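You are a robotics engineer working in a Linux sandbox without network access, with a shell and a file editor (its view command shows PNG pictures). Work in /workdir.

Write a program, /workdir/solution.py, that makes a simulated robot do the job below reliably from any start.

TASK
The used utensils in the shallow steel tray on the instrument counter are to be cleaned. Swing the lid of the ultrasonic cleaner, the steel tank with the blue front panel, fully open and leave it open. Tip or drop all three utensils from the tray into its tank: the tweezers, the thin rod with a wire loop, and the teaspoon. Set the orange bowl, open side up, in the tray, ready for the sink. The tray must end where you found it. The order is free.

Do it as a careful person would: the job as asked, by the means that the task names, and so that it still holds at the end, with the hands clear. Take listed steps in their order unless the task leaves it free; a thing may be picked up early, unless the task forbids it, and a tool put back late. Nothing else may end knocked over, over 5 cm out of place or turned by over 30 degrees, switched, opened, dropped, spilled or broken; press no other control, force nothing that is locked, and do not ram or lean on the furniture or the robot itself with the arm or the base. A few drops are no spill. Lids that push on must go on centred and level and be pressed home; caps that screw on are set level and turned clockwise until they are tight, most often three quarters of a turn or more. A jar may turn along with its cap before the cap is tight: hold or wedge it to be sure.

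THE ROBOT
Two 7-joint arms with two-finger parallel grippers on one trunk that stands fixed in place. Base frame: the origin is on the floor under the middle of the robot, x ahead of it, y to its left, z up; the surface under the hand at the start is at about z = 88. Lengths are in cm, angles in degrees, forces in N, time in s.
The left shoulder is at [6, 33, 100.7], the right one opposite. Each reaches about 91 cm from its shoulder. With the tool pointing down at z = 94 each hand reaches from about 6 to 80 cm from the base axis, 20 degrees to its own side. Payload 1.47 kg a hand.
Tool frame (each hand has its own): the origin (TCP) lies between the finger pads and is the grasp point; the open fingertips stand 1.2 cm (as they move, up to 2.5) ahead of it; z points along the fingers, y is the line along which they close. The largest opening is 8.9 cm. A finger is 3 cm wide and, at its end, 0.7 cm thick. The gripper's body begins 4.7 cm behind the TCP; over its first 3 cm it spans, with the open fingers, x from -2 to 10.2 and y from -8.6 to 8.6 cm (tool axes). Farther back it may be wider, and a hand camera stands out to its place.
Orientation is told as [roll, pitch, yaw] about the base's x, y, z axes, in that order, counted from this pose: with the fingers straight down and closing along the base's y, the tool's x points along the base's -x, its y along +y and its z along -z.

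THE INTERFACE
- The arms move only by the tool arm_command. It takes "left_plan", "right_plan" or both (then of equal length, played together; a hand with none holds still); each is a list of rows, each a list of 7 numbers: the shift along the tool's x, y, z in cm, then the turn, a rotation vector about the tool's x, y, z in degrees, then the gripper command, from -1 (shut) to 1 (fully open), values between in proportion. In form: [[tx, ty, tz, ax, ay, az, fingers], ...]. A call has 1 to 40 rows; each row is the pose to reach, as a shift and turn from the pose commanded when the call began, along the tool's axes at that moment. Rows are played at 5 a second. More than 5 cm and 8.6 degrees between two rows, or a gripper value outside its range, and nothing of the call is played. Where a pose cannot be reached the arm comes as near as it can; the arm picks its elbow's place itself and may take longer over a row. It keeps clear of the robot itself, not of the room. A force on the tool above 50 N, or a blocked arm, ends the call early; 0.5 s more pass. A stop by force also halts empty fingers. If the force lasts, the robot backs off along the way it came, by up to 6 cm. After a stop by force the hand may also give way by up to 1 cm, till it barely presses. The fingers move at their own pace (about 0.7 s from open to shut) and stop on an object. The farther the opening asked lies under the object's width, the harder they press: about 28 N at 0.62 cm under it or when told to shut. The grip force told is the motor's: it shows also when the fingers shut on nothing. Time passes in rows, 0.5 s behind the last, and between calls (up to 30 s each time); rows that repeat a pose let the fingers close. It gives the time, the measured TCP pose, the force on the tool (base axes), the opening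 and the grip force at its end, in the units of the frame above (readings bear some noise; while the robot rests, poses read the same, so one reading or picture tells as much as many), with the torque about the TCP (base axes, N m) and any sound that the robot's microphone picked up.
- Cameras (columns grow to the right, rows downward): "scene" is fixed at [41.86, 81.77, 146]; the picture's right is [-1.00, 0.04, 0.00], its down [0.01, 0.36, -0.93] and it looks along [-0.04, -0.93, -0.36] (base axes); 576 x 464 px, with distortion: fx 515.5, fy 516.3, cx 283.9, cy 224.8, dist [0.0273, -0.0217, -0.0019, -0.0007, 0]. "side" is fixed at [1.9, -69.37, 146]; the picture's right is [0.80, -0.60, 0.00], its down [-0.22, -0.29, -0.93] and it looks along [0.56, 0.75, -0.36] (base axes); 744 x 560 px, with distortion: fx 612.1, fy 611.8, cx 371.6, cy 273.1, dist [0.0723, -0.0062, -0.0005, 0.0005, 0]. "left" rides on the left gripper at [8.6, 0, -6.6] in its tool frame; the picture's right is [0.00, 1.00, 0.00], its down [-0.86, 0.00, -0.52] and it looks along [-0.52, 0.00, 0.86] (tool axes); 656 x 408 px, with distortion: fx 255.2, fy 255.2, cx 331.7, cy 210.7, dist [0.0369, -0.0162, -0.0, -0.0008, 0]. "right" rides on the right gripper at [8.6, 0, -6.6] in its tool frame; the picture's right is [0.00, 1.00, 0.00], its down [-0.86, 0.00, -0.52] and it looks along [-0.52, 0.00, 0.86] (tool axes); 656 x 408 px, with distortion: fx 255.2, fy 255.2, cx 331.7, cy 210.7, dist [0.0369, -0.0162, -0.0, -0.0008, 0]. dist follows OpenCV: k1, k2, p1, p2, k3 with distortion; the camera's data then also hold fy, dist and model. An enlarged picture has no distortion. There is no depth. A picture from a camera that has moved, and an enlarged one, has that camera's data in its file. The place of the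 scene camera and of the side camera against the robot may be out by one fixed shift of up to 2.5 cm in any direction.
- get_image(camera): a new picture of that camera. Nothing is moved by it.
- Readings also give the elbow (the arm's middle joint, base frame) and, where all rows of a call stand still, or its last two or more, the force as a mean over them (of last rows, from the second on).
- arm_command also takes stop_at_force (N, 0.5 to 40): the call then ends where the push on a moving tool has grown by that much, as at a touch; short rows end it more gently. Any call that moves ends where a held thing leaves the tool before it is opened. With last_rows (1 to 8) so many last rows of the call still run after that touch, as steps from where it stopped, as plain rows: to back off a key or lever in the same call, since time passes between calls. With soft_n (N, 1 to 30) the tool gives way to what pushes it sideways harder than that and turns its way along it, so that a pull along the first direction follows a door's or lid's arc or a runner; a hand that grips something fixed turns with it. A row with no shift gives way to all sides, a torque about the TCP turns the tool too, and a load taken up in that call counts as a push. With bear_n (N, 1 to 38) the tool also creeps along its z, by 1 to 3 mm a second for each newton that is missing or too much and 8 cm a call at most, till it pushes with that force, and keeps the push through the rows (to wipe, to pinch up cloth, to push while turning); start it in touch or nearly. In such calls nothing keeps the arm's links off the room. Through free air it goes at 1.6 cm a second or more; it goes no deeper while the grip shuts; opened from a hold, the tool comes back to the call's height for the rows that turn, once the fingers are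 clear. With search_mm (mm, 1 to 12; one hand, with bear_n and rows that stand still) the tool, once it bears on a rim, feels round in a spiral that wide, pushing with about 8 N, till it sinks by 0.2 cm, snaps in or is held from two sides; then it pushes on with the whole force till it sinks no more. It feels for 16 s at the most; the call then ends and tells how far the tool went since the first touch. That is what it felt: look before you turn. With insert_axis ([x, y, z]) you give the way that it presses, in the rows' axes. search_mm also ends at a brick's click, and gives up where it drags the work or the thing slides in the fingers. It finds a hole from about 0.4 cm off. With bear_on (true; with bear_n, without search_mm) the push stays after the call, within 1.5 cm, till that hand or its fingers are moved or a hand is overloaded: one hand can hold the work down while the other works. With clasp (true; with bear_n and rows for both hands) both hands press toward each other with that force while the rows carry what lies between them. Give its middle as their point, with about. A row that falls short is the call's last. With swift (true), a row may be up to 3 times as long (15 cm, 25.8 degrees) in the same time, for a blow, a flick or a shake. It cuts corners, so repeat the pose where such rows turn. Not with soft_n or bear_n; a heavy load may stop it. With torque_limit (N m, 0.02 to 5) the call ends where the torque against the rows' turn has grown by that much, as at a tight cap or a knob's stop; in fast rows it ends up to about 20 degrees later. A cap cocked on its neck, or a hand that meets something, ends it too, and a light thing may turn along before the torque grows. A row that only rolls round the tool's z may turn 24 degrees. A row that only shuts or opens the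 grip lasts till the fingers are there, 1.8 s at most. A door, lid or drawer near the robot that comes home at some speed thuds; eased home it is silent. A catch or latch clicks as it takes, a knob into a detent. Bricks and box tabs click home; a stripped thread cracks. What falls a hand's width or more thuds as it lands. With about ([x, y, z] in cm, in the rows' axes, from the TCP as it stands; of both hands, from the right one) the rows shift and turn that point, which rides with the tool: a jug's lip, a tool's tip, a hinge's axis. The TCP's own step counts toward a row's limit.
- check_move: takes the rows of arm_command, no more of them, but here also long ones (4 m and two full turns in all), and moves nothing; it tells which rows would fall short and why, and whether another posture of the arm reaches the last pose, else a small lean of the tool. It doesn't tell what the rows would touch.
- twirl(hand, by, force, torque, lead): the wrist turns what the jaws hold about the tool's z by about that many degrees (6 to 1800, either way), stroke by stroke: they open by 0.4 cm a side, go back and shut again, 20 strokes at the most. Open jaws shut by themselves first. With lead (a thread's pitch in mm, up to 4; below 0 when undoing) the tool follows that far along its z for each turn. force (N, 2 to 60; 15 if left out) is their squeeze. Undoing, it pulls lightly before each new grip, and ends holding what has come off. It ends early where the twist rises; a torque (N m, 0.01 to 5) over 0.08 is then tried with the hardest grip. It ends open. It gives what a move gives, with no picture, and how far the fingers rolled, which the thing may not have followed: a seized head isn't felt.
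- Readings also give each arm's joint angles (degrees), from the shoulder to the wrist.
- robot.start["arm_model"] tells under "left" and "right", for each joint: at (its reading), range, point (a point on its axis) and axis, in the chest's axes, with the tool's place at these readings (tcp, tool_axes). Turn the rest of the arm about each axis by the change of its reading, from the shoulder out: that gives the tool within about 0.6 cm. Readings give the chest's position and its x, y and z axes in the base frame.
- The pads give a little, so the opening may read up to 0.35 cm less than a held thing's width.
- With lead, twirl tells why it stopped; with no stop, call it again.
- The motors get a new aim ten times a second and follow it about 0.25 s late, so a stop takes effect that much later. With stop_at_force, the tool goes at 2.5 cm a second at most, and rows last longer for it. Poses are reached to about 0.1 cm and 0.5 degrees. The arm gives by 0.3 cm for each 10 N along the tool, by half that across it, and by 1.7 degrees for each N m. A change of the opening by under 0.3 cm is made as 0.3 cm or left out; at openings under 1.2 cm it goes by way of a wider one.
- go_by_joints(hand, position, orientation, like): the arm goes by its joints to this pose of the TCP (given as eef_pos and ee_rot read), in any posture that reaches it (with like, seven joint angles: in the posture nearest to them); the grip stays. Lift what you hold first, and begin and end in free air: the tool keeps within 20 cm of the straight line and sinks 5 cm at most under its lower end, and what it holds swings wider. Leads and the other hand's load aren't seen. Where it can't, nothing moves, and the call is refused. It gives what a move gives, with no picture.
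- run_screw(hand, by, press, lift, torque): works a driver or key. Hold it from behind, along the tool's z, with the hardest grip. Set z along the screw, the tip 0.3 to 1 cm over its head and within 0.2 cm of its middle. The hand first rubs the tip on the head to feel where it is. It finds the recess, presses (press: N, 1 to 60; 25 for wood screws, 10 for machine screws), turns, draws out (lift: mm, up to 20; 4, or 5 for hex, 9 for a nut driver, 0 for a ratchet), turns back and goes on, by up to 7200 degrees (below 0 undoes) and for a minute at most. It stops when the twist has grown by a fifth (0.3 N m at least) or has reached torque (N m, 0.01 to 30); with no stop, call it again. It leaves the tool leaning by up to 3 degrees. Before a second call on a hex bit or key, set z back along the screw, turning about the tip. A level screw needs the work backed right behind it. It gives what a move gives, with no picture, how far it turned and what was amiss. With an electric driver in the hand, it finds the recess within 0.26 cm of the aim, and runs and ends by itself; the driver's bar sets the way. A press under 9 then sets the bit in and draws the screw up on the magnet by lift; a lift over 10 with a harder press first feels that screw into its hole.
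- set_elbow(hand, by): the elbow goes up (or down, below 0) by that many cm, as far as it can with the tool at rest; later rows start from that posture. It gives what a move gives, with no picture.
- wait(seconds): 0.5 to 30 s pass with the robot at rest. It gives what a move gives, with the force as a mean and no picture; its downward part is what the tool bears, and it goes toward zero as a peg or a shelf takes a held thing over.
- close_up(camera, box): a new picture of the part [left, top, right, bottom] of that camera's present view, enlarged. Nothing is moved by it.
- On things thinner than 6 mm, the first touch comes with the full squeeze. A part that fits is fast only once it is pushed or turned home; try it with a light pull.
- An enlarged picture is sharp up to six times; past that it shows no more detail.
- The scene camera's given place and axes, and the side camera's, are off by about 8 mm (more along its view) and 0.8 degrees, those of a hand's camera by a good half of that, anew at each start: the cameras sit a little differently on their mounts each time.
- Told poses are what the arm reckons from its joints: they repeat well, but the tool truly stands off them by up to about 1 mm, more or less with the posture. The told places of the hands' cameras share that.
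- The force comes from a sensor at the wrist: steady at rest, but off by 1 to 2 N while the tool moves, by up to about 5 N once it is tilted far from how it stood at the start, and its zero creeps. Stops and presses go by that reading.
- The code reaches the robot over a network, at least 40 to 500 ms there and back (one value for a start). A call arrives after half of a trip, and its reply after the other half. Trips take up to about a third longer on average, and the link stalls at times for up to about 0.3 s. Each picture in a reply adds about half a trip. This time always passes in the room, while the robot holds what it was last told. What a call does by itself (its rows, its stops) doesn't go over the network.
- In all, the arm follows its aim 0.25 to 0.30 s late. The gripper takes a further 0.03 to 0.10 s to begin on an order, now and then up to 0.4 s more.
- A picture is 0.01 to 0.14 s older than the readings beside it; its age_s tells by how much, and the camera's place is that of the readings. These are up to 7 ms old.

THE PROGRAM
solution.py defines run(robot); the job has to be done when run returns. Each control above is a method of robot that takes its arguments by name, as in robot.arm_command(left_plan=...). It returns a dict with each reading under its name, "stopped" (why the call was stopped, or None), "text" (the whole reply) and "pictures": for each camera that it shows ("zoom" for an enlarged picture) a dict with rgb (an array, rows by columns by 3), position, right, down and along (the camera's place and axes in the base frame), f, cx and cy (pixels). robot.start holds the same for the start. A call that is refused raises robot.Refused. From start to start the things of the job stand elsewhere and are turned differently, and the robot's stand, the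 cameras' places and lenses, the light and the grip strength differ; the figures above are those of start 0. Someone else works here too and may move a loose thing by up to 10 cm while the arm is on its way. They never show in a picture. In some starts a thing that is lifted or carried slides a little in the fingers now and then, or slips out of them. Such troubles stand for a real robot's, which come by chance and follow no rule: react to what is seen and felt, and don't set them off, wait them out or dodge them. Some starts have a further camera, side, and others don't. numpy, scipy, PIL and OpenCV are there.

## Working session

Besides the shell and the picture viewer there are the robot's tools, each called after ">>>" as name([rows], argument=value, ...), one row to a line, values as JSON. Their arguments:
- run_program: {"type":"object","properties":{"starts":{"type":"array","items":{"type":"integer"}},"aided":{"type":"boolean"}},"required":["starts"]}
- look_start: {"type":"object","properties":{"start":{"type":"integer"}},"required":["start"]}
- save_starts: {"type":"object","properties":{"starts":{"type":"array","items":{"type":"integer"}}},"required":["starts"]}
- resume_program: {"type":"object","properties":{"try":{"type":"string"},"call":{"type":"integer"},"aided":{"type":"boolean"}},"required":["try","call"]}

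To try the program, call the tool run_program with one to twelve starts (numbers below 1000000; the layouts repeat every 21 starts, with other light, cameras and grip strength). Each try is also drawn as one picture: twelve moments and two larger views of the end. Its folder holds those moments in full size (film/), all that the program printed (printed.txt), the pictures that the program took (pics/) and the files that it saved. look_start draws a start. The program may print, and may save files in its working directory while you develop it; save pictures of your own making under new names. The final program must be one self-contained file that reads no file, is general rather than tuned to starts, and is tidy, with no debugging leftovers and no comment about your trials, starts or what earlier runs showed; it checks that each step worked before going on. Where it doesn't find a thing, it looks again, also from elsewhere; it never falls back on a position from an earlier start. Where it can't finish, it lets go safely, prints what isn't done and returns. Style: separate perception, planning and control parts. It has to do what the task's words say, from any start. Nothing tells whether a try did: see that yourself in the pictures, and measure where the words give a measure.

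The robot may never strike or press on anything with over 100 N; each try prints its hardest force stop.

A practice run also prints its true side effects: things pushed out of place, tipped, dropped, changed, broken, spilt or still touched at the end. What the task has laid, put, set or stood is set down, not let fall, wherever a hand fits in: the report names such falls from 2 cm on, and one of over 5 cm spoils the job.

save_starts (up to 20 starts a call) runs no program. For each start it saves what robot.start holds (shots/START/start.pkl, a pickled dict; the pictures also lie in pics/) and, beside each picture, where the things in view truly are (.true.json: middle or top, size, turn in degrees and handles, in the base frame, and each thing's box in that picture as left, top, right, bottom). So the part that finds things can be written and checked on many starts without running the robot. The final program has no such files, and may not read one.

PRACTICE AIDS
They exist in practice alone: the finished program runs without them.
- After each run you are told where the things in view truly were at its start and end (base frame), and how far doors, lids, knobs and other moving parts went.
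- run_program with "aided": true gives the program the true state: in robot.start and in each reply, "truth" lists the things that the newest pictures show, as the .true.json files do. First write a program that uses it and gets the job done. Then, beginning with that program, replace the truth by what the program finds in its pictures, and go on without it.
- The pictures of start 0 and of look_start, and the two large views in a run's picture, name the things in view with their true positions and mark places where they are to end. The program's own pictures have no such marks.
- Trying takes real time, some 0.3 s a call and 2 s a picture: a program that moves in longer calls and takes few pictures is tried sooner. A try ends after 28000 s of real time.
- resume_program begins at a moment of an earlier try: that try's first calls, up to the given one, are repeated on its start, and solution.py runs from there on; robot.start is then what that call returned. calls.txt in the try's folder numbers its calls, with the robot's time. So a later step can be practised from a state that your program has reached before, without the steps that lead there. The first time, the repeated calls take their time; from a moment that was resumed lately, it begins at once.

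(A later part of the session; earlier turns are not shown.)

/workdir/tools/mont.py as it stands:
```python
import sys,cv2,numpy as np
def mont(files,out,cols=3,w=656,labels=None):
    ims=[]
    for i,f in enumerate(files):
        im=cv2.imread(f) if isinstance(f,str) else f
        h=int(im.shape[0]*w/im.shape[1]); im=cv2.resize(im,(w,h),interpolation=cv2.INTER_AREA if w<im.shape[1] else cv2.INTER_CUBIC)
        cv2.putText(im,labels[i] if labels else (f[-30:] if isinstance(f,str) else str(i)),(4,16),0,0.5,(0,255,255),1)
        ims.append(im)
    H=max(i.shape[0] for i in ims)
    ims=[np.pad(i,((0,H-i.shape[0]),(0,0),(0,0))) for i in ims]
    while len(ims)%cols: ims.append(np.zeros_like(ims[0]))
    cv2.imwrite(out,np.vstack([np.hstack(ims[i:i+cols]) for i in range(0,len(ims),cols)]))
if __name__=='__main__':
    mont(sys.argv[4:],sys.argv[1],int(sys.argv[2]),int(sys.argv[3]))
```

View /workdir/v/m1.png

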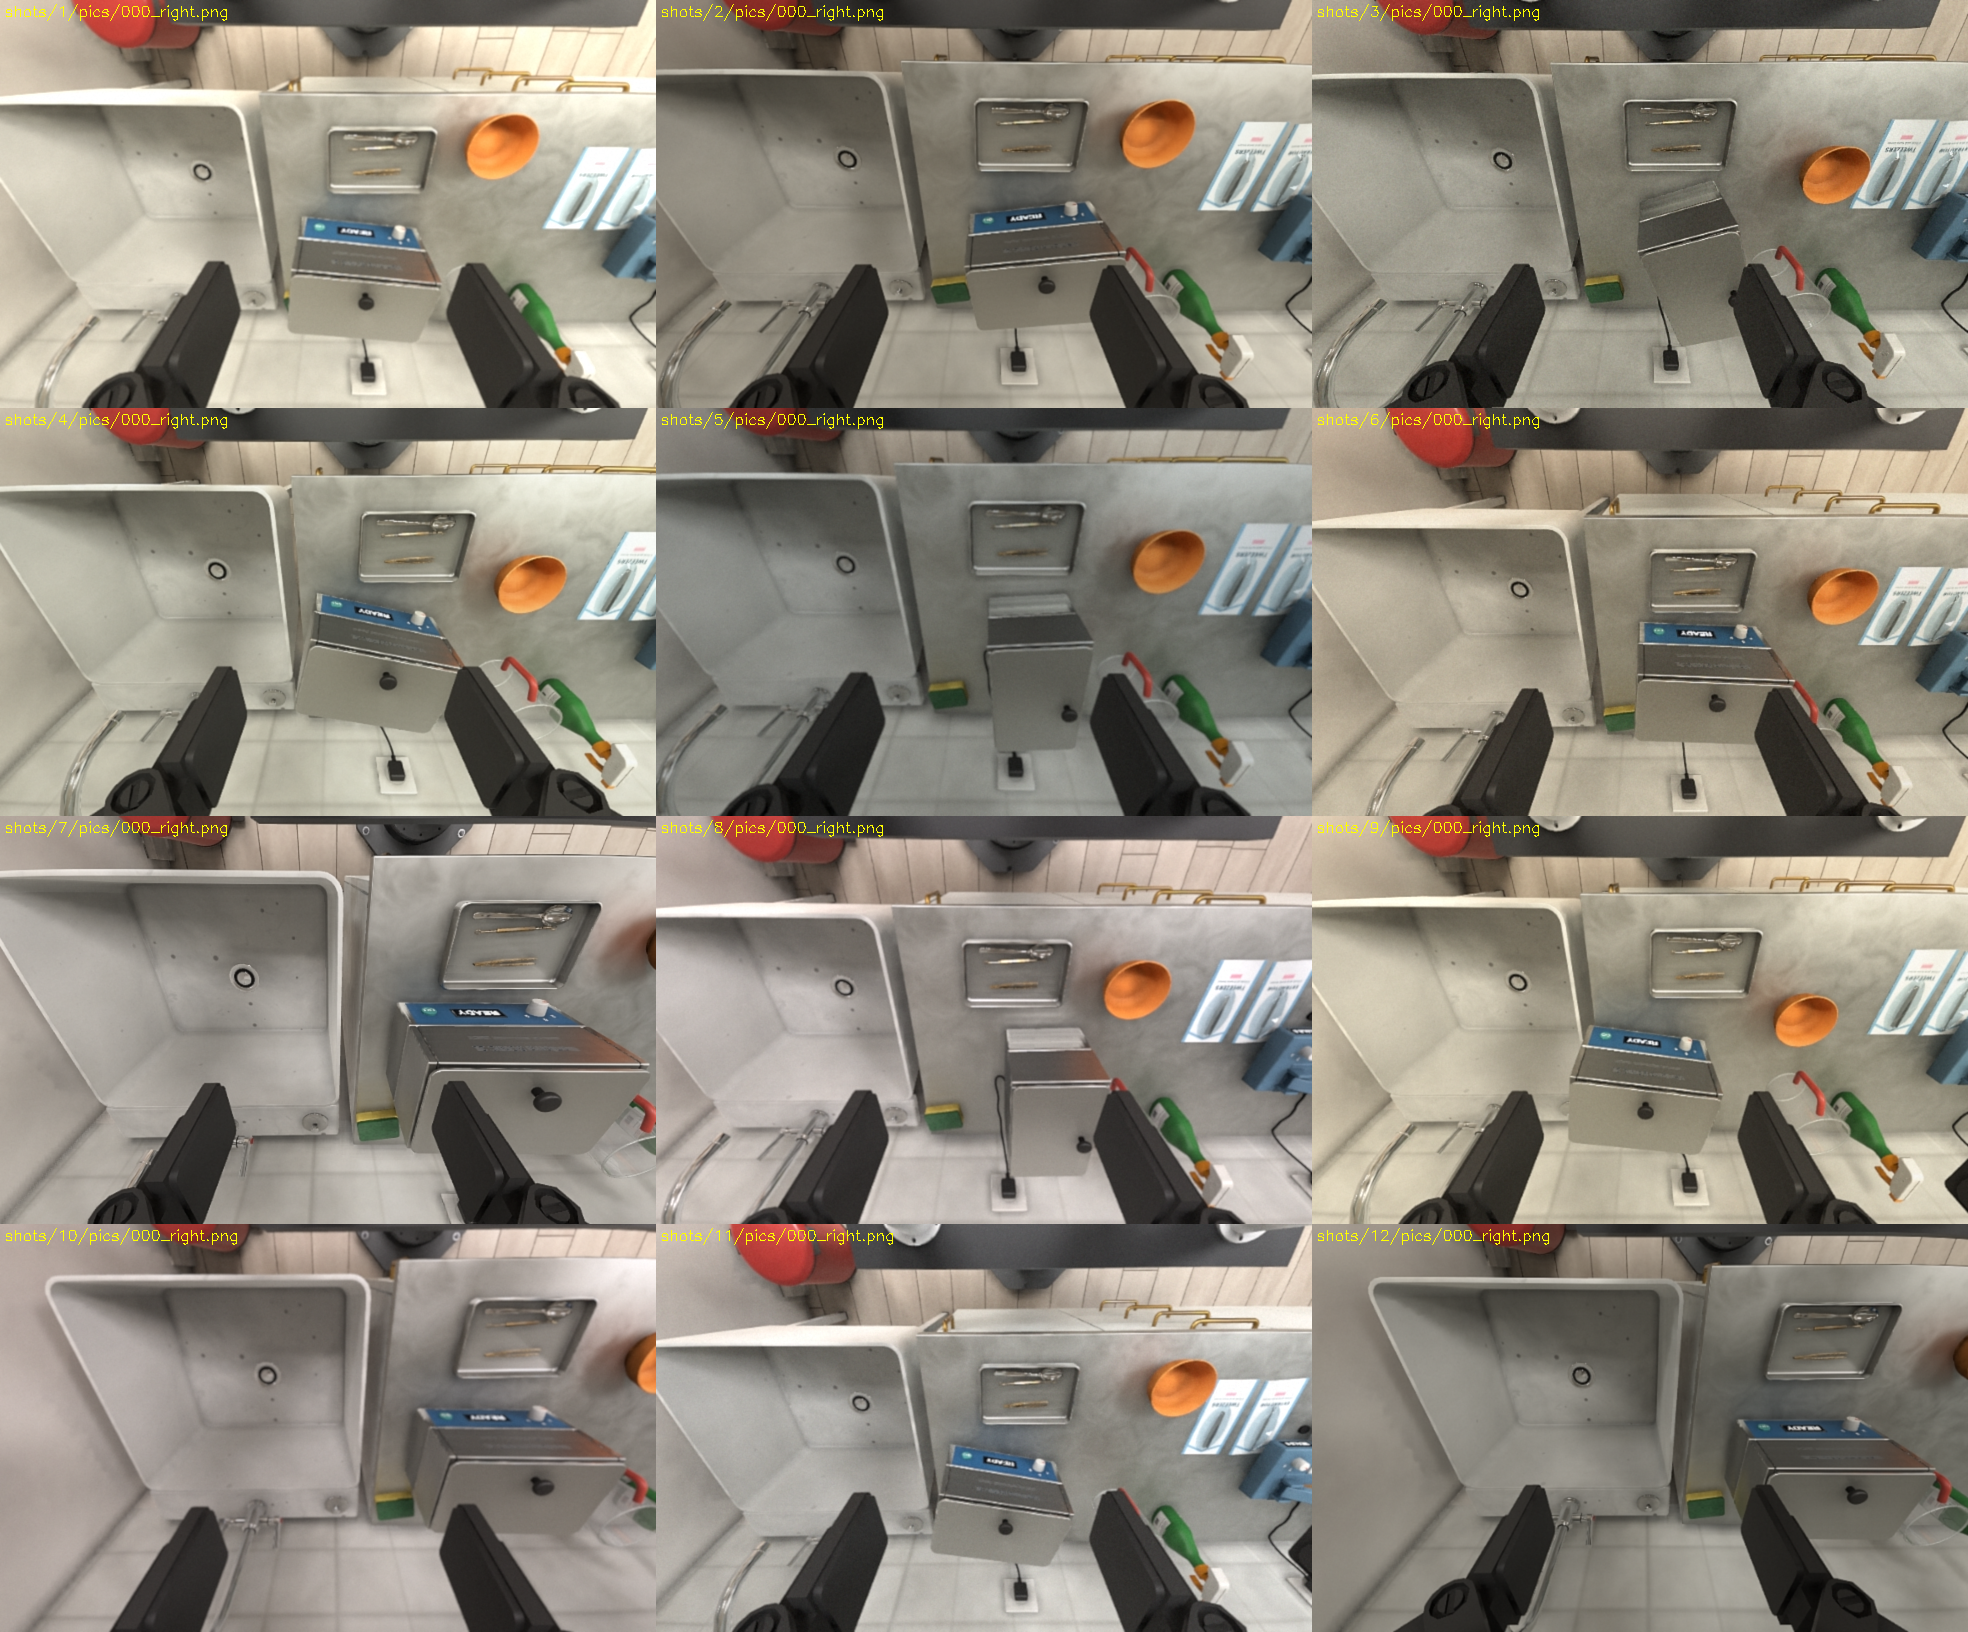

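View /workdir/v/m2.png

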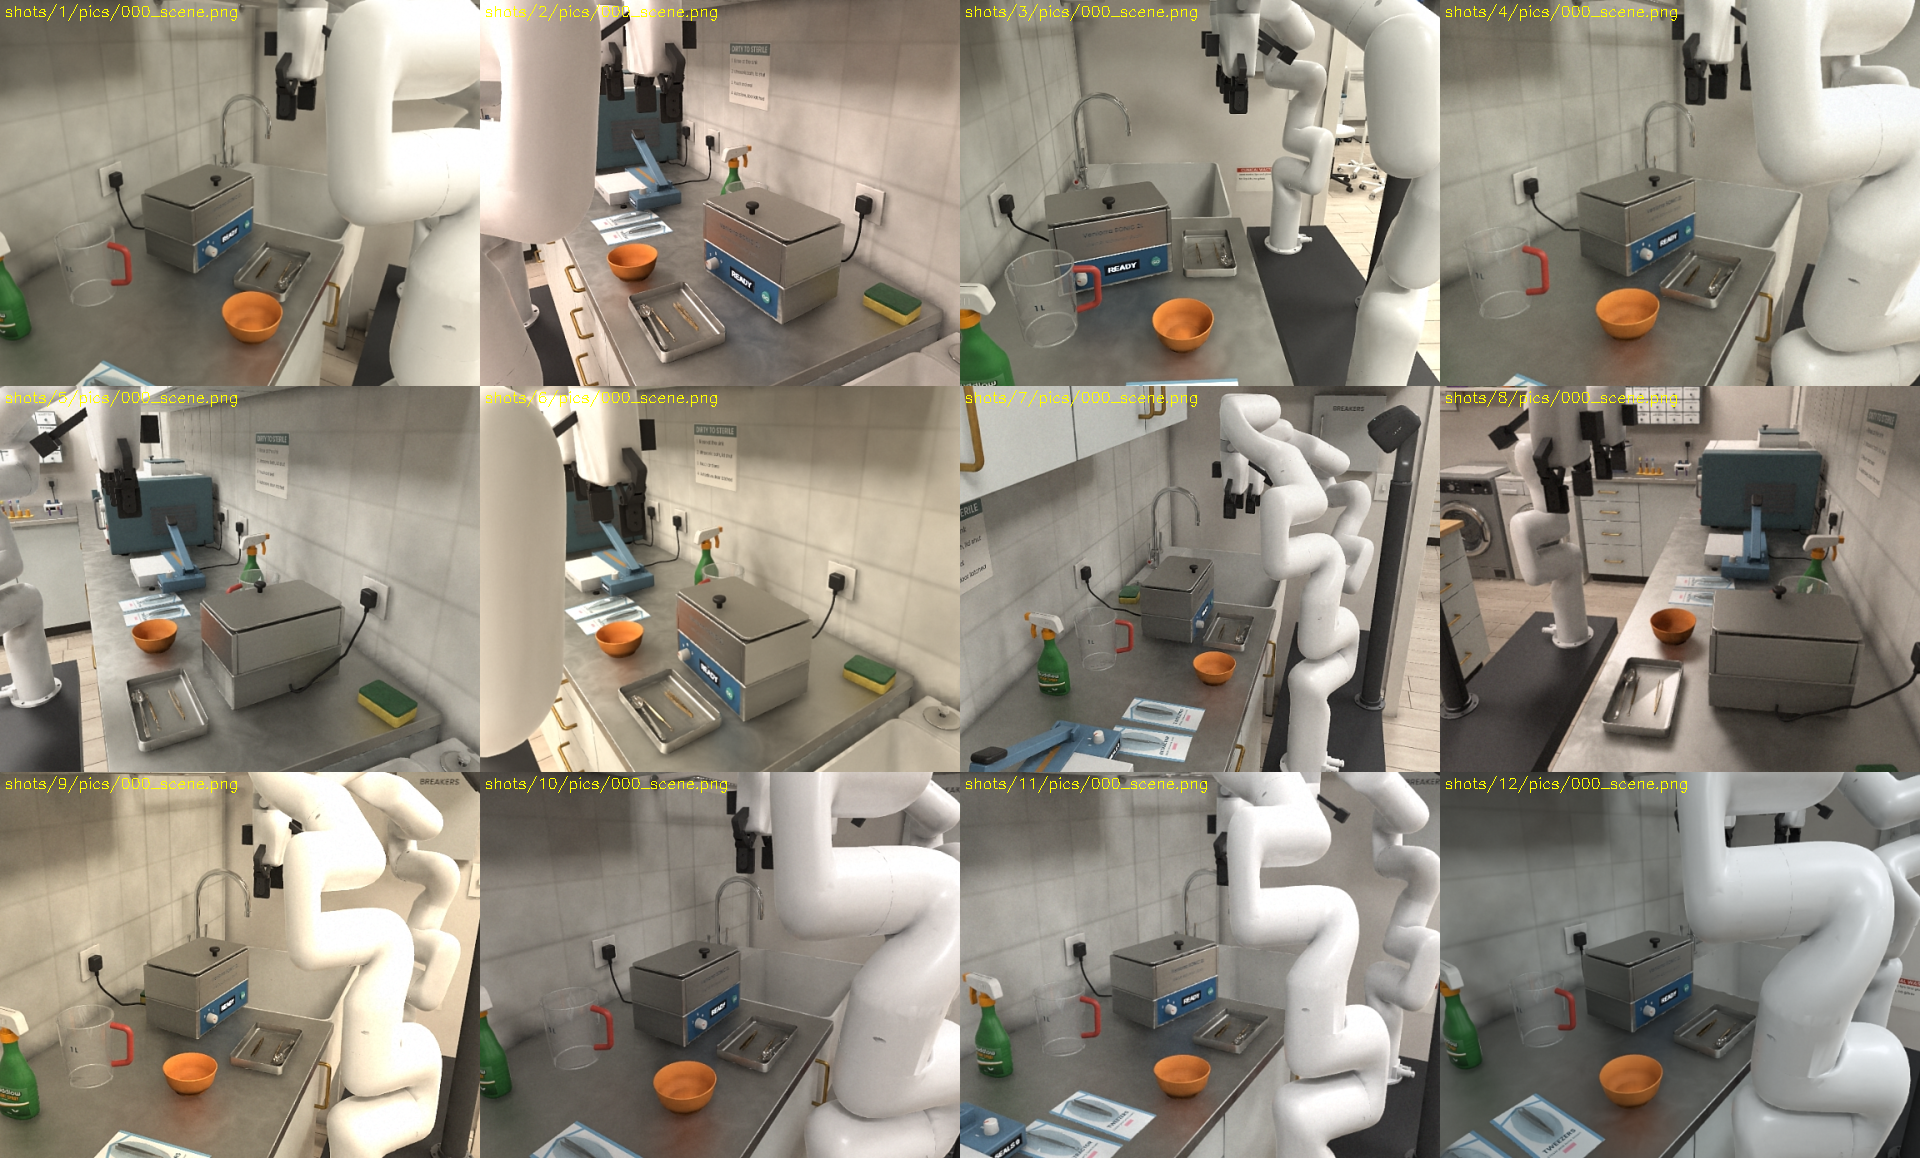

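```bash
cd /workdir; python3 tools/mont.py v/m3.png 4 480 shots/{1,2,3,4,5,6,7,8,9,10,11,12,13,14,15,16}/pics/000_side.png;  python3 tools/mont.py v/m2.png 4 480 shots/{13,14,15,16,17,18,19,20,21,22,23,24,25,26,27,28}/pics/000_scene.png; python3 - <<'E'
import pickle
for s in range(40):
    d=pickle.load(open(f'shots/{s}/start.pkl','rb'))
    print(s,[(c,p['position'].round(0).tolist(),p['f']) for c,p in d['pictures'].items() if c in('scene','side')], d['left_ee_rot'],d['right_ee_rot'])
E
```

```text
0 [('scene', [42.0, 82.0, 146.0], 515.5), ('side', [2.0, -69.0, 146.0], 612.1)] [-0.1, -0.1, 0.2] [0.0, 0.0, 0.0]
1 [('scene', [8.0, 74.0, 145.0], 471.2), ('side', [41.0, -53.0, 183.0], 754.1)] [0.1, 0.0, 0.1] [0.0, -0.1, 0.0]
2 [('scene', [8.0, -72.0, 142.0], 510.1), ('side', [53.0, -46.0, 183.0], 754.1)] [-0.1, 0.2, -0.3] [0.0, 0.0, 0.0]
3 [('scene', [40.0, 86.0, 147.0], 482.3), ('side', [8.0, 88.0, 199.0], 754.1)] [0.0, 0.0, 0.1] [-0.1, 0.1, 0.2]
4 [('scene', [5.0, 80.0, 140.0], 497.4), ('side', [1.0, 140.0, 193.0], 754.1)] [0.1, 0.1, 0.0] [-0.1, 0.1, -0.1]
5 [('scene', [23.0, -70.0, 143.0], 465.5), ('side', [38.0, 56.0, 182.0], 754.1)] [-0.1, 0.0, -0.2] [0.0, 0.0, -0.1]
6 [('scene', [7.0, -66.0, 145.0], 498.5), ('side', [54.0, -48.0, 179.0], 754.1)] [-0.1, -0.1, 0.0] [0.0, 0.0, 0.1]
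7 [('scene', [3.0, 142.0, 172.0], 634.3), ('side', [-4.0, -51.0, 172.0], 667.8)] [0.0, 0.0, 0.0] [0.0, 0.0, 0.0]
8 [('scene', [56.0, -67.0, 148.0], 475.7), ('side', [39.0, 62.0, 173.0], 617.2)] [0.0, 0.0, 0.1] [0.0, 0.0, 0.0]
9 [('scene', [-0.0, 105.0, 155.0], 634.3), ('side', [64.0, -79.0, 208.0], 754.1)] [0.0, 0.0, 0.1] [0.0, -0.1, 0.0]
10 [('scene', [0.0, 73.0, 137.0], 449.4), ('side', [57.0, -55.0, 176.0], 754.1)] [0.0, 0.0, 0.0] [0.0, 0.0, 0.0]
11 [('scene', [-12.0, 102.0, 148.0], 634.3), ('side', [32.0, 63.0, 173.0], 578.8)] [0.0, 0.0, 0.0] [0.0, 0.0, 0.1]
12 [('scene', [-7.0, 72.0, 137.0], 447.6), ('side', [52.0, -59.0, 174.0], 754.1)] [0.0, 0.0, -0.2] [0.0, -0.1, 0.0]
13 [('scene', [-6.0, 75.0, 136.0], 522.6), ('side', [47.0, -53.0, 180.0], 754.1)] [-0.1, 0.0, 0.0] [0.0, 0.1, 0.0]
14 [('scene', [61.0, -77.0, 141.0], 512.4), ('side', [31.0, 68.0, 160.0], 487.9)] [0.0, 0.0, -0.1] [0.0, 0.0, 0.1]
15 [('scene', [-17.0, 99.0, 164.0], 634.3), ('side', [30.0, 60.0, 180.0], 626.5)] [0.0, 0.0, 0.0] [0.0, 0.0, 0.0]
16 [('scene', [9.0, -66.0, 145.0], 502.9), ('side', [29.0, 70.0, 175.0], 604.8)] [0.0, 0.0, 0.1] [0.0, 0.0, 0.0]
17 [('scene', [-11.0, -73.0, 137.0], 555.3), ('side', [13.0, 81.0, 193.0], 754.1)] [0.0, 0.0, 0.0] [-0.1, 0.1, 0.0]
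18 [('scene', [44.0, 79.0, 140.0], 431.6), ('side', [51.0, -51.0, 181.0], 753.6)] [-0.1, -0.1, 0.0] [-0.2, -0.1, 0.0]
19 [('scene', [-2.0, 77.0, 133.0], 506.3), ('side', [24.0, 56.0, 182.0], 615.8)] [0.0, 0.0, 0.0] [0.0, 0.0, 0.0]
20 [('scene', [26.0, 78.0, 138.0], 501.9), ('side', [14.0, 118.0, 218.0], 754.1)] [0.0, 0.0, 0.0] [0.0, 0.0, 0.0]
21 [('scene', [12.0, -75.0, 141.0], 516.7), ('side', [45.0, -50.0, 183.0], 754.1)] [-0.1, -0.1, 0.0] [0.0, 0.0, 0.1]
22 [('scene', [-0.0, 69.0, 145.0], 472.5), ('side', [5.0, 62.0, 213.0], 754.1)] [0.0, 0.0, 0.1] [0.0, 0.0, 0.0]
23 [('scene', [20.0, -75.0, 144.0], 506.2), ('side', [25.0, 71.0, 166.0], 664.1)] [-0.1, -0.1, 0.1] [-0.1, -0.1, 0.0]
24 [('scene', [41.0, 90.0, 132.0], 518.4), ('side', [-3.0, 122.0, 219.0], 754.1)] [0.0, 0.0, 0.0] [0.0, 0.0, 0.1]
25 [('scene', [17.0, 119.0, 145.0], 634.3), ('side', [18.0, 59.0, 179.0], 603.1)] [0.1, 0.0, -0.1] [0.0, 0.0, 0.0]
26 [('scene', [31.0, -72.0, 140.0], 462.4), ('side', [66.0, -73.0, 197.0], 754.1)] [-0.1, -0.1, 0.0] [0.0, 0.0, 0.2]
27 [('scene', [8.0, 80.0, 139.0], 495.8), ('side', [22.0, -65.0, 157.0], 612.0)] [0.0, 0.0, 0.0] [0.0, 0.0, 0.0]
28 [('scene', [-5.0, 69.0, 132.0], 466.7), ('side', [-28.0, -53.0, 203.0], 754.1)] [-0.2, 0.1, 0.0] [-0.2, 0.0, -0.1]
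29 [('scene', [63.0, -67.0, 144.0], 463.8), ('side', [29.0, 56.0, 176.0], 615.5)] [0.0, 0.0, 0.0] [0.0, 0.0, 0.0]
30 [('scene', [-5.0, 70.0, 130.0], 556.8), ('side', [66.0, -67.0, 169.0], 670.0)] [0.0, 0.0, 0.0] [-0.1, -0.1, 0.2]
31 [('scene', [45.0, 79.0, 144.0], 431.6), ('side', [6.0, -43.0, 182.0], 754.1)] [0.0, 0.0, -0.1] [-0.1, 0.1, -0.1]
32 [('scene', [-4.0, 146.0, 162.0], 634.3), ('side', [9.0, 82.0, 198.0], 754.1)] [0.0, 0.0, 0.0] [0.0, 0.0, 0.0]
33 [('scene', [12.0, 77.0, 149.0], 411.1), ('side', [-2.0, -47.0, 174.0], 754.1)] [0.0, 0.0, 0.0] [0.1, 0.0, 0.1]
34 [('scene', [-32.0, 142.0, 161.0], 634.3), ('side', [14.0, 49.0, 186.0], 639.7)] [0.1, -0.1, -0.2] [0.0, 0.0, 0.1]
35 [('scene', [14.0, 71.0, 145.0], 417.0), ('side', [-0.0, -42.0, 177.0], 705.9)] [0.0, 0.1, -0.1] [-0.1, -0.1, 0.1]
36 [('scene', [2.0, -76.0, 131.0], 533.1), ('side', [13.0, 61.0, 174.0], 560.7)] [0.0, 0.0, 0.0] [-0.1, 0.1, 0.1]
37 [('scene', [33.0, -71.0, 145.0], 508.8), ('side', [18.0, 64.0, 179.0], 609.1)] [-0.1, 0.0, 0.2] [0.0, 0.0, 0.1]
38 [('scene', [-12.0, -72.0, 136.0], 558.3), ('side', [7.0, 68.0, 204.0], 754.1)] [0.0, -0.1, 0.0] [0.1, 0.1, -0.5]
39 [('scene', [65.0, 112.0, 139.0], 634.3), ('side', [12.0, -50.0, 177.0], 619.6)] [0.0, 0.0, 0.0] [0.1, 0.0, -0.1]
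```

View /workdir/v/m3.png

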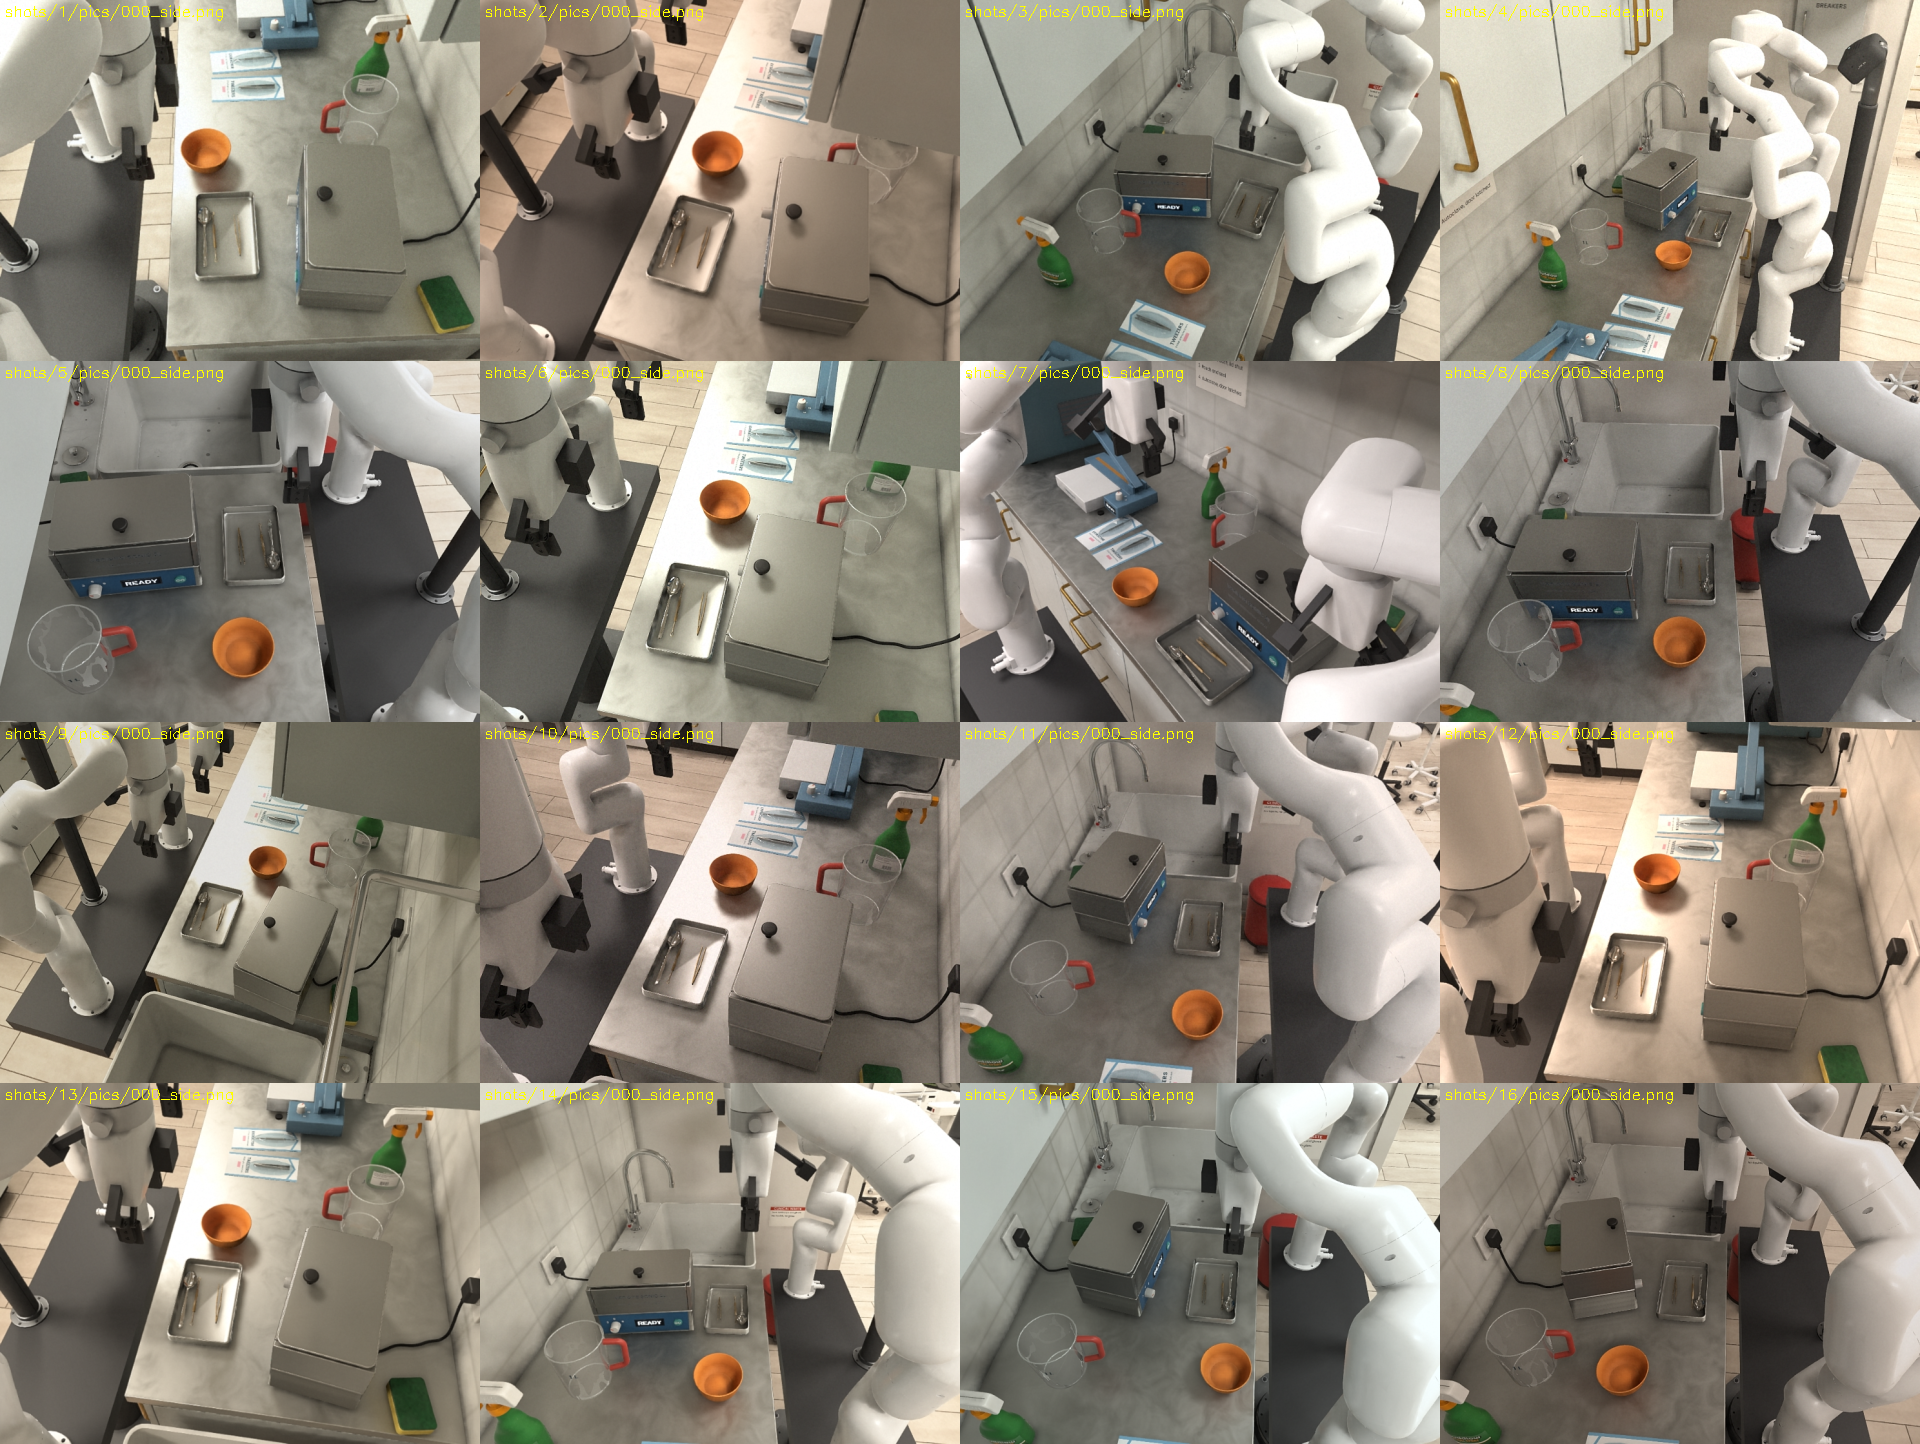

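View /workdir/v/m2.png

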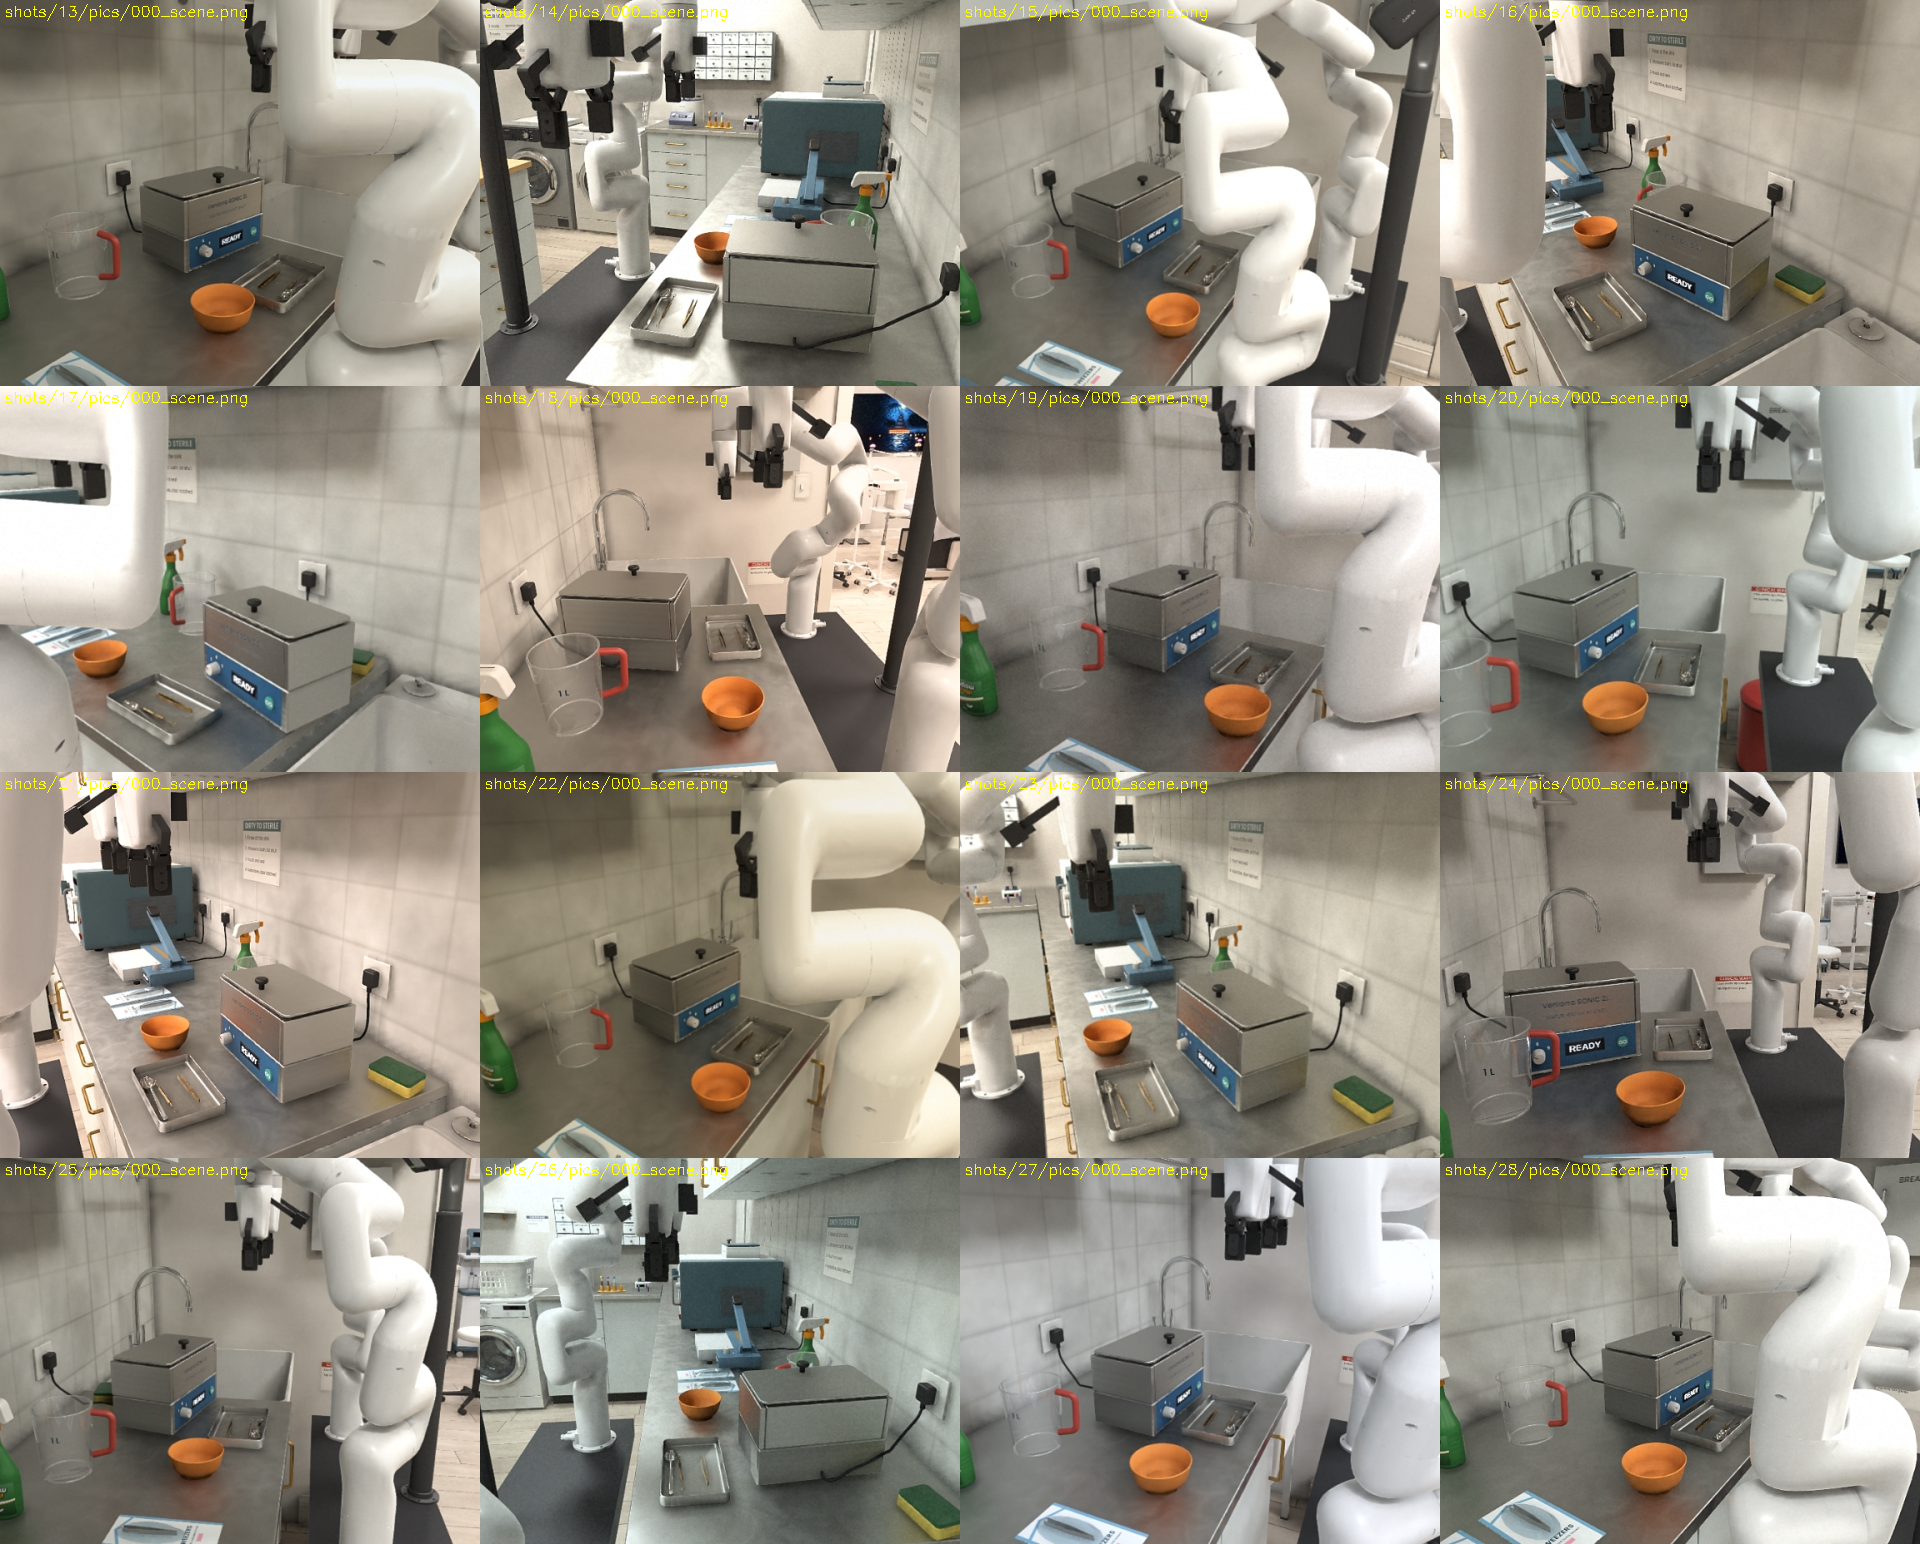

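```bash
cd /workdir; cat > tools/geo.py <<'E'
import pickle,json,glob,numpy as np,cv2
def load(s):
    d=pickle.load(open(f'/workdir/shots/{s}/start.pkl','rb'))
    T={}
    for f in glob.glob(f'/workdir/shots/{s}/pics/*.true.json'):
        for t in json.load(open(f))['things']: T[t['name']]=t
    return d,T
def ray(p,u,v):
    K=np.array([[p['f'],0,p['cx']],[0,p.get('fy',p['f']),p['cy']],[0,0,1]])
    x,y=cv2.undistortPoints(np.array([[[u,v]]],float),K,np.array(p.get('dist',np.zeros(5)),float))[0,0]
    d=x*np.array(p['right'])+y*np.array(p['down'])+np.array(p['along'])
    return np.array(p['position']),d/np.linalg.norm(d)
def tri(rays):
    A=np.zeros((3,3));b=np.zeros(3)
    for o,d in rays:
        M=np.eye(3)-np.outer(d,d);A+=M;b+=M@o
    x=np.linalg.solve(A,b)
    return x,[round(float(np.linalg.norm(np.cross(x-o,d))),2) for o,d in rays]
E
python3 - <<'E'
import sys;sys.path.insert(0,'tools')
from geo import *
rs=[]
for s,c,u,v in [(2,'side',330,121),(6,'side',349,88),(9,'side',273,70),(4,'side',233,33),(7,'scene',171,29)]:
    d,T=load(s);p=d['pictures'][c];k=p['rgb'].shape[1]/480
    o,dd=ray(p,u*k,v*k); off=np.array(T['used instrument tray']['centre'])-[34,-5,89.2]
    rs.append((o-off,dd))
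print(tri(rs))
# wall socket plug
rs=[]
for s,c,u,v in [(2,'scene',868-480,201),(1,'scene',113,177),(3,'scene',1003-960,201),(5,'scene',374,597-386)]:
    d,T=load(s);p=d['pictures'][c];k=p['rgb'].shape[1]/480
    o,dd=ray(p,u*k,v*k); off=np.array(T['used instrument tray']['centre'])-[34,-5,89.2]
    rs.append((o-off,dd))
print(tri(rs))
# handle lower end
rs=[]
for s,c,u,v in [(4,'side',1476-1440,168),(7,'scene',975-960,468-386)]:
    d,T=load(s);p=d['pictures'][c];k=p['rgb'].shape[1]/480
    o,dd=ray(p,u*k,v*k); off=np.array(T['used instrument tray']['centre'])-[34,-5,89.2]
    rs.append((o-off,dd))
print(tri(rs))
rs=[]
for s,c,u,v in [(4,'side',1640-1440,52),(7,'scene',1152-1000-40+0,415-386)]:
    d,T=load(s);p=d['pictures'][c];k=p['rgb'].shape[1]/480
    o,dd=ray(p,u*k,v*k); off=np.array(T['used instrument tray']['centre'])-[34,-5,89.2]
    rs.append((o-off,dd))
print(tri(rs))
E
```

```text
(array([ 54.50052132, -17.55284807, 153.73833149]), [2.83, 3.42, 3.36, 3.9, 12.83])
(array([ 85.43568018,  -4.81493808, 105.42179287]), [1.49, 1.07, 0.87, 0.91])
(array([ 46.32927462,  85.93162437, 159.78947341]), [0.39, 0.39])
(array([ 33.92403201,  70.16090562, 168.87656692]), [7.63, 7.63])
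```

View /workdir/shots/7/pics/000_scene.png

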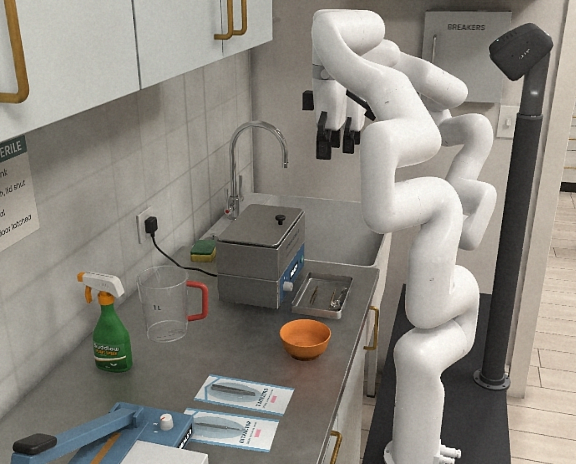

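View /workdir/shots/4/pics/000_side.png

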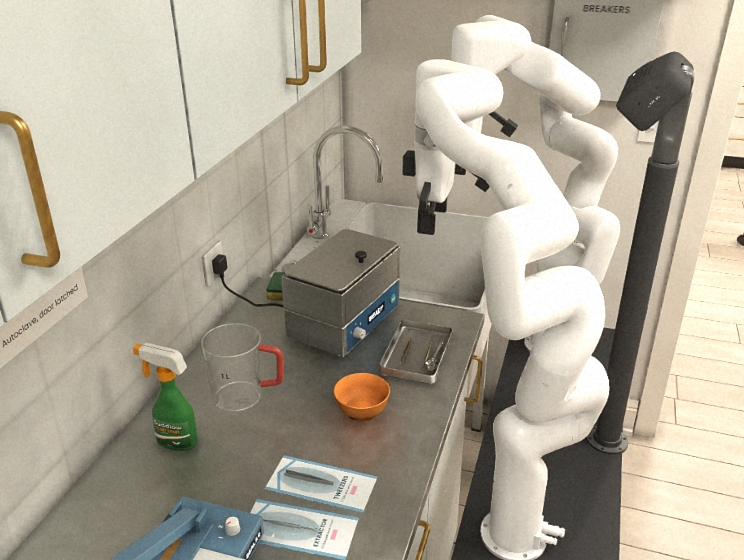

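```bash
cd /workdir; python3 - <<'E'
import sys;sys.path.insert(0,'tools')
from geo import *
def go(L):
    rs=[]
    for s,c,u,v,sc in L:
        d,T=load(s);p=d['pictures'][c];k=p['rgb'].shape[1]/480 if sc else 1
        o,dd=ray(p,u*k,v*k); off=np.array(T['used instrument tray']['centre'])-[34,-5,89.2]
        rs.append((o-off,dd))
    print(tri(rs))
go([(2,'side',330,121,1),(6,'side',349,88,1),(9,'side',273,70,1),(4,'side',361,52,0),(7,'scene',272,40,0)])
go([(4,'side',303,82,0),(7,'scene',228,37,0)])
go([(4,'side',323,69,0),(7,'scene',243,33,0)])
go([(4,'side',197,177,0),(7,'scene',140,89,0)])
# tap top and spout
go([(4,'side',348,128,0),(7,'scene',258,122,0),(0,'scene',155,111,0)])
go([(4,'side',380,182,0),(7,'scene',286,167,0),(0,'scene',195,165,0)])
# spray top, jug handle top
go([(4,'side',160,350,0),(7,'scene',102,276,0)])
go([(4,'side',278,349,0),(7,'scene',203,285,0)])
go([(4,'side',232,340,0),(7,'scene',163,278,0)])
E
```

```text
(array([ 51.5553445 , -20.14911275, 154.18734623]), [1.08, 0.66, 1.29, 1.07, 1.06])
(array([ 45.01039875,  28.03707191, 160.46144547]), [0.05, 0.05])
(array([ 44.7286544 ,  20.17389328, 160.45505503]), [0.1, 0.1])
(array([ 48.7071162 ,  55.98921258, 155.61087331]), [0.16, 0.16])
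(array([ 67.92804699, -56.70305127, 124.11102287]), [1.67, 1.42, 2.2])
(array([ 58.73091038, -58.08403959, 108.90087896]), [1.93, 1.51, 2.27])
(array([ 66.092561  ,  45.35990355, 117.4177532 ]), [0.11, 0.11])
(array([ 52.45018904,  28.51125607, 108.87684089]), [0.02, 0.02])
(array([ 61.13708041,  29.95813569, 110.12342884]), [0.05, 0.05])
```

```bash
cd /workdir; cat > tools/explib.py <<'E'
import numpy as np, pickle, os, time
from scipy.spatial.transform import Rotation as Rot
R0=np.diag([-1.,1,-1])
def rot(rpy): return Rot.from_euler('xyz',rpy,degrees=True).as_matrix()@R0
def frame(z,x):
    z=np.array(z,float);z/=np.linalg.norm(z);x=np.array(x,float);x-=z*(x@z);x/=np.linalg.norm(x)
    return np.column_stack([x,np.cross(z,x),z])
def ax(a,deg):
    a=np.array(a,float);return Rot.from_rotvec(a/np.linalg.norm(a)*np.radians(deg)).as_matrix()
class Bot:
    def __init__(s,robot):
        s.r=robot;s.last=robot.start;s.g={h:min(1,robot.start[h+'_finger_gap']/4.44-1) for h in('left','right')};s.n=0
    def pose(s,h): return np.array(s.last[h+'_eef_pos']),rot(s.last[h+'_ee_rot'])
    def rows(s,h,wps,step=3.,turn=7.):
        p0,Q0=s.pose(h);p,Q=p0,Q0;out=[]
        for P,R in wps:
            P=np.array(P,float);rv=Rot.from_matrix(Q.T@R).as_rotvec()
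            n=max(1,int(np.ceil(max(np.linalg.norm(P-p)/step,np.degrees(np.linalg.norm(rv))/turn))))
            for i in range(1,n+1):
                pp=p+(P-p)*i/n;RR=Q@Rot.from_rotvec(rv*i/n).as_matrix()
                out.append((pp,RR))
            p,Q=P,R
        return out
    def go(s,h,wps,g=None,step=3.,turn=7.,hold=0,**k):
        if g is not None: s.g[h]=g/4.44-1 if g<8.8 else 1
        L=s.rows(h,wps,step,turn);L+=[L[-1]]*hold
        for i in range(0,len(L),40):
            p0,Q0=s.pose(h)
            rows=[[*map(float,Q0.T@(p-p0)),*map(float,Rot.from_matrix(Q0.T@R).as_rotvec(degrees=True)),float(s.g[h])] for p,R in L[i:i+40]]
            s.last=s.r.arm_command(**{h+'_plan':rows},**k)
            s.show(h)
            if s.last['stopped']:break
        return s.last
    def grip(s,h,g,n=4): return s.go(h,[s.pose(h)],g=g,hold=n)
    def show(s,h):
        l=s.last;print('t',l['t'],h,*[l[h+k] for k in('_eef_pos','_ee_rot','_ft_force','_wrist_torque','_finger_gap','_finger_force','_joint angles')],l['stopped'],[ (k,l[k]) for k in l if not k.startswith(('left','right','chest')) and k not in('t','text','pictures','truth','stopped','arm_model')],list(l.get('pictures',{})))
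    def pic(s,c):
        r=s.r.get_image(camera=c); s.note(r); return r
    def zoom(s,c,box):
        r=s.r.close_up(camera=c,box=box); s.note(r); return r
    def note(s,r):
        if 'truth' in r: s.truth={t['name']:t for t in (r['truth']['things'] if isinstance(r['truth'],dict) else r['truth'])}
E
cat > solution.py <<'E'
import sys;sys.path.insert(0,'/workdir/tools')
from explib import *
def run(robot):
    print(os.getcwd(), type(robot.start['truth']), robot.start['truth'])
    b=Bot(robot)
    r=b.go('left',[([25,30,125],rot([0,0,0]))])
    print(r['text'])
    b.go('right',[([40,-5,118],rot([0,0,0]))])
    r=b.pic('right');print(r['text'],r.keys())
    r=b.zoom('right',[260,150,400,290]);print(r['text'],{k:(v if k!='rgb' else v.shape) for k,v in r['pictures']['zoom'].items()})
    b.go('right',[([38,-5,112],rot([0,-60,0]))],g=3)
    b.pic('right')
    b.pic('scene')
    b.go('right',[([34,-8,112],rot([0,0,0])),([34,-8,104],rot([0,0,-90]))],g=2)
    b.pic('right')
    b.zoom('right',[230,60,430,260])
    b.pic('scene')
    r=b.zoom('scene',[240,100,400,300]);print(r['text'],{k:(v if k!='rgb' else v.shape) for k,v in r['pictures']['zoom'].items()})
    b.grip('right',0)
    b.zoom('scene',[240,100,400,300])
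    b.zoom('side',[150,200,400,500])
    r=robot.check_move(right_plan=[[0,0,-10,0,0,0,1],[0,100,0,0,0,0,1]]);print(r)
E
```

```text
(no output)
```

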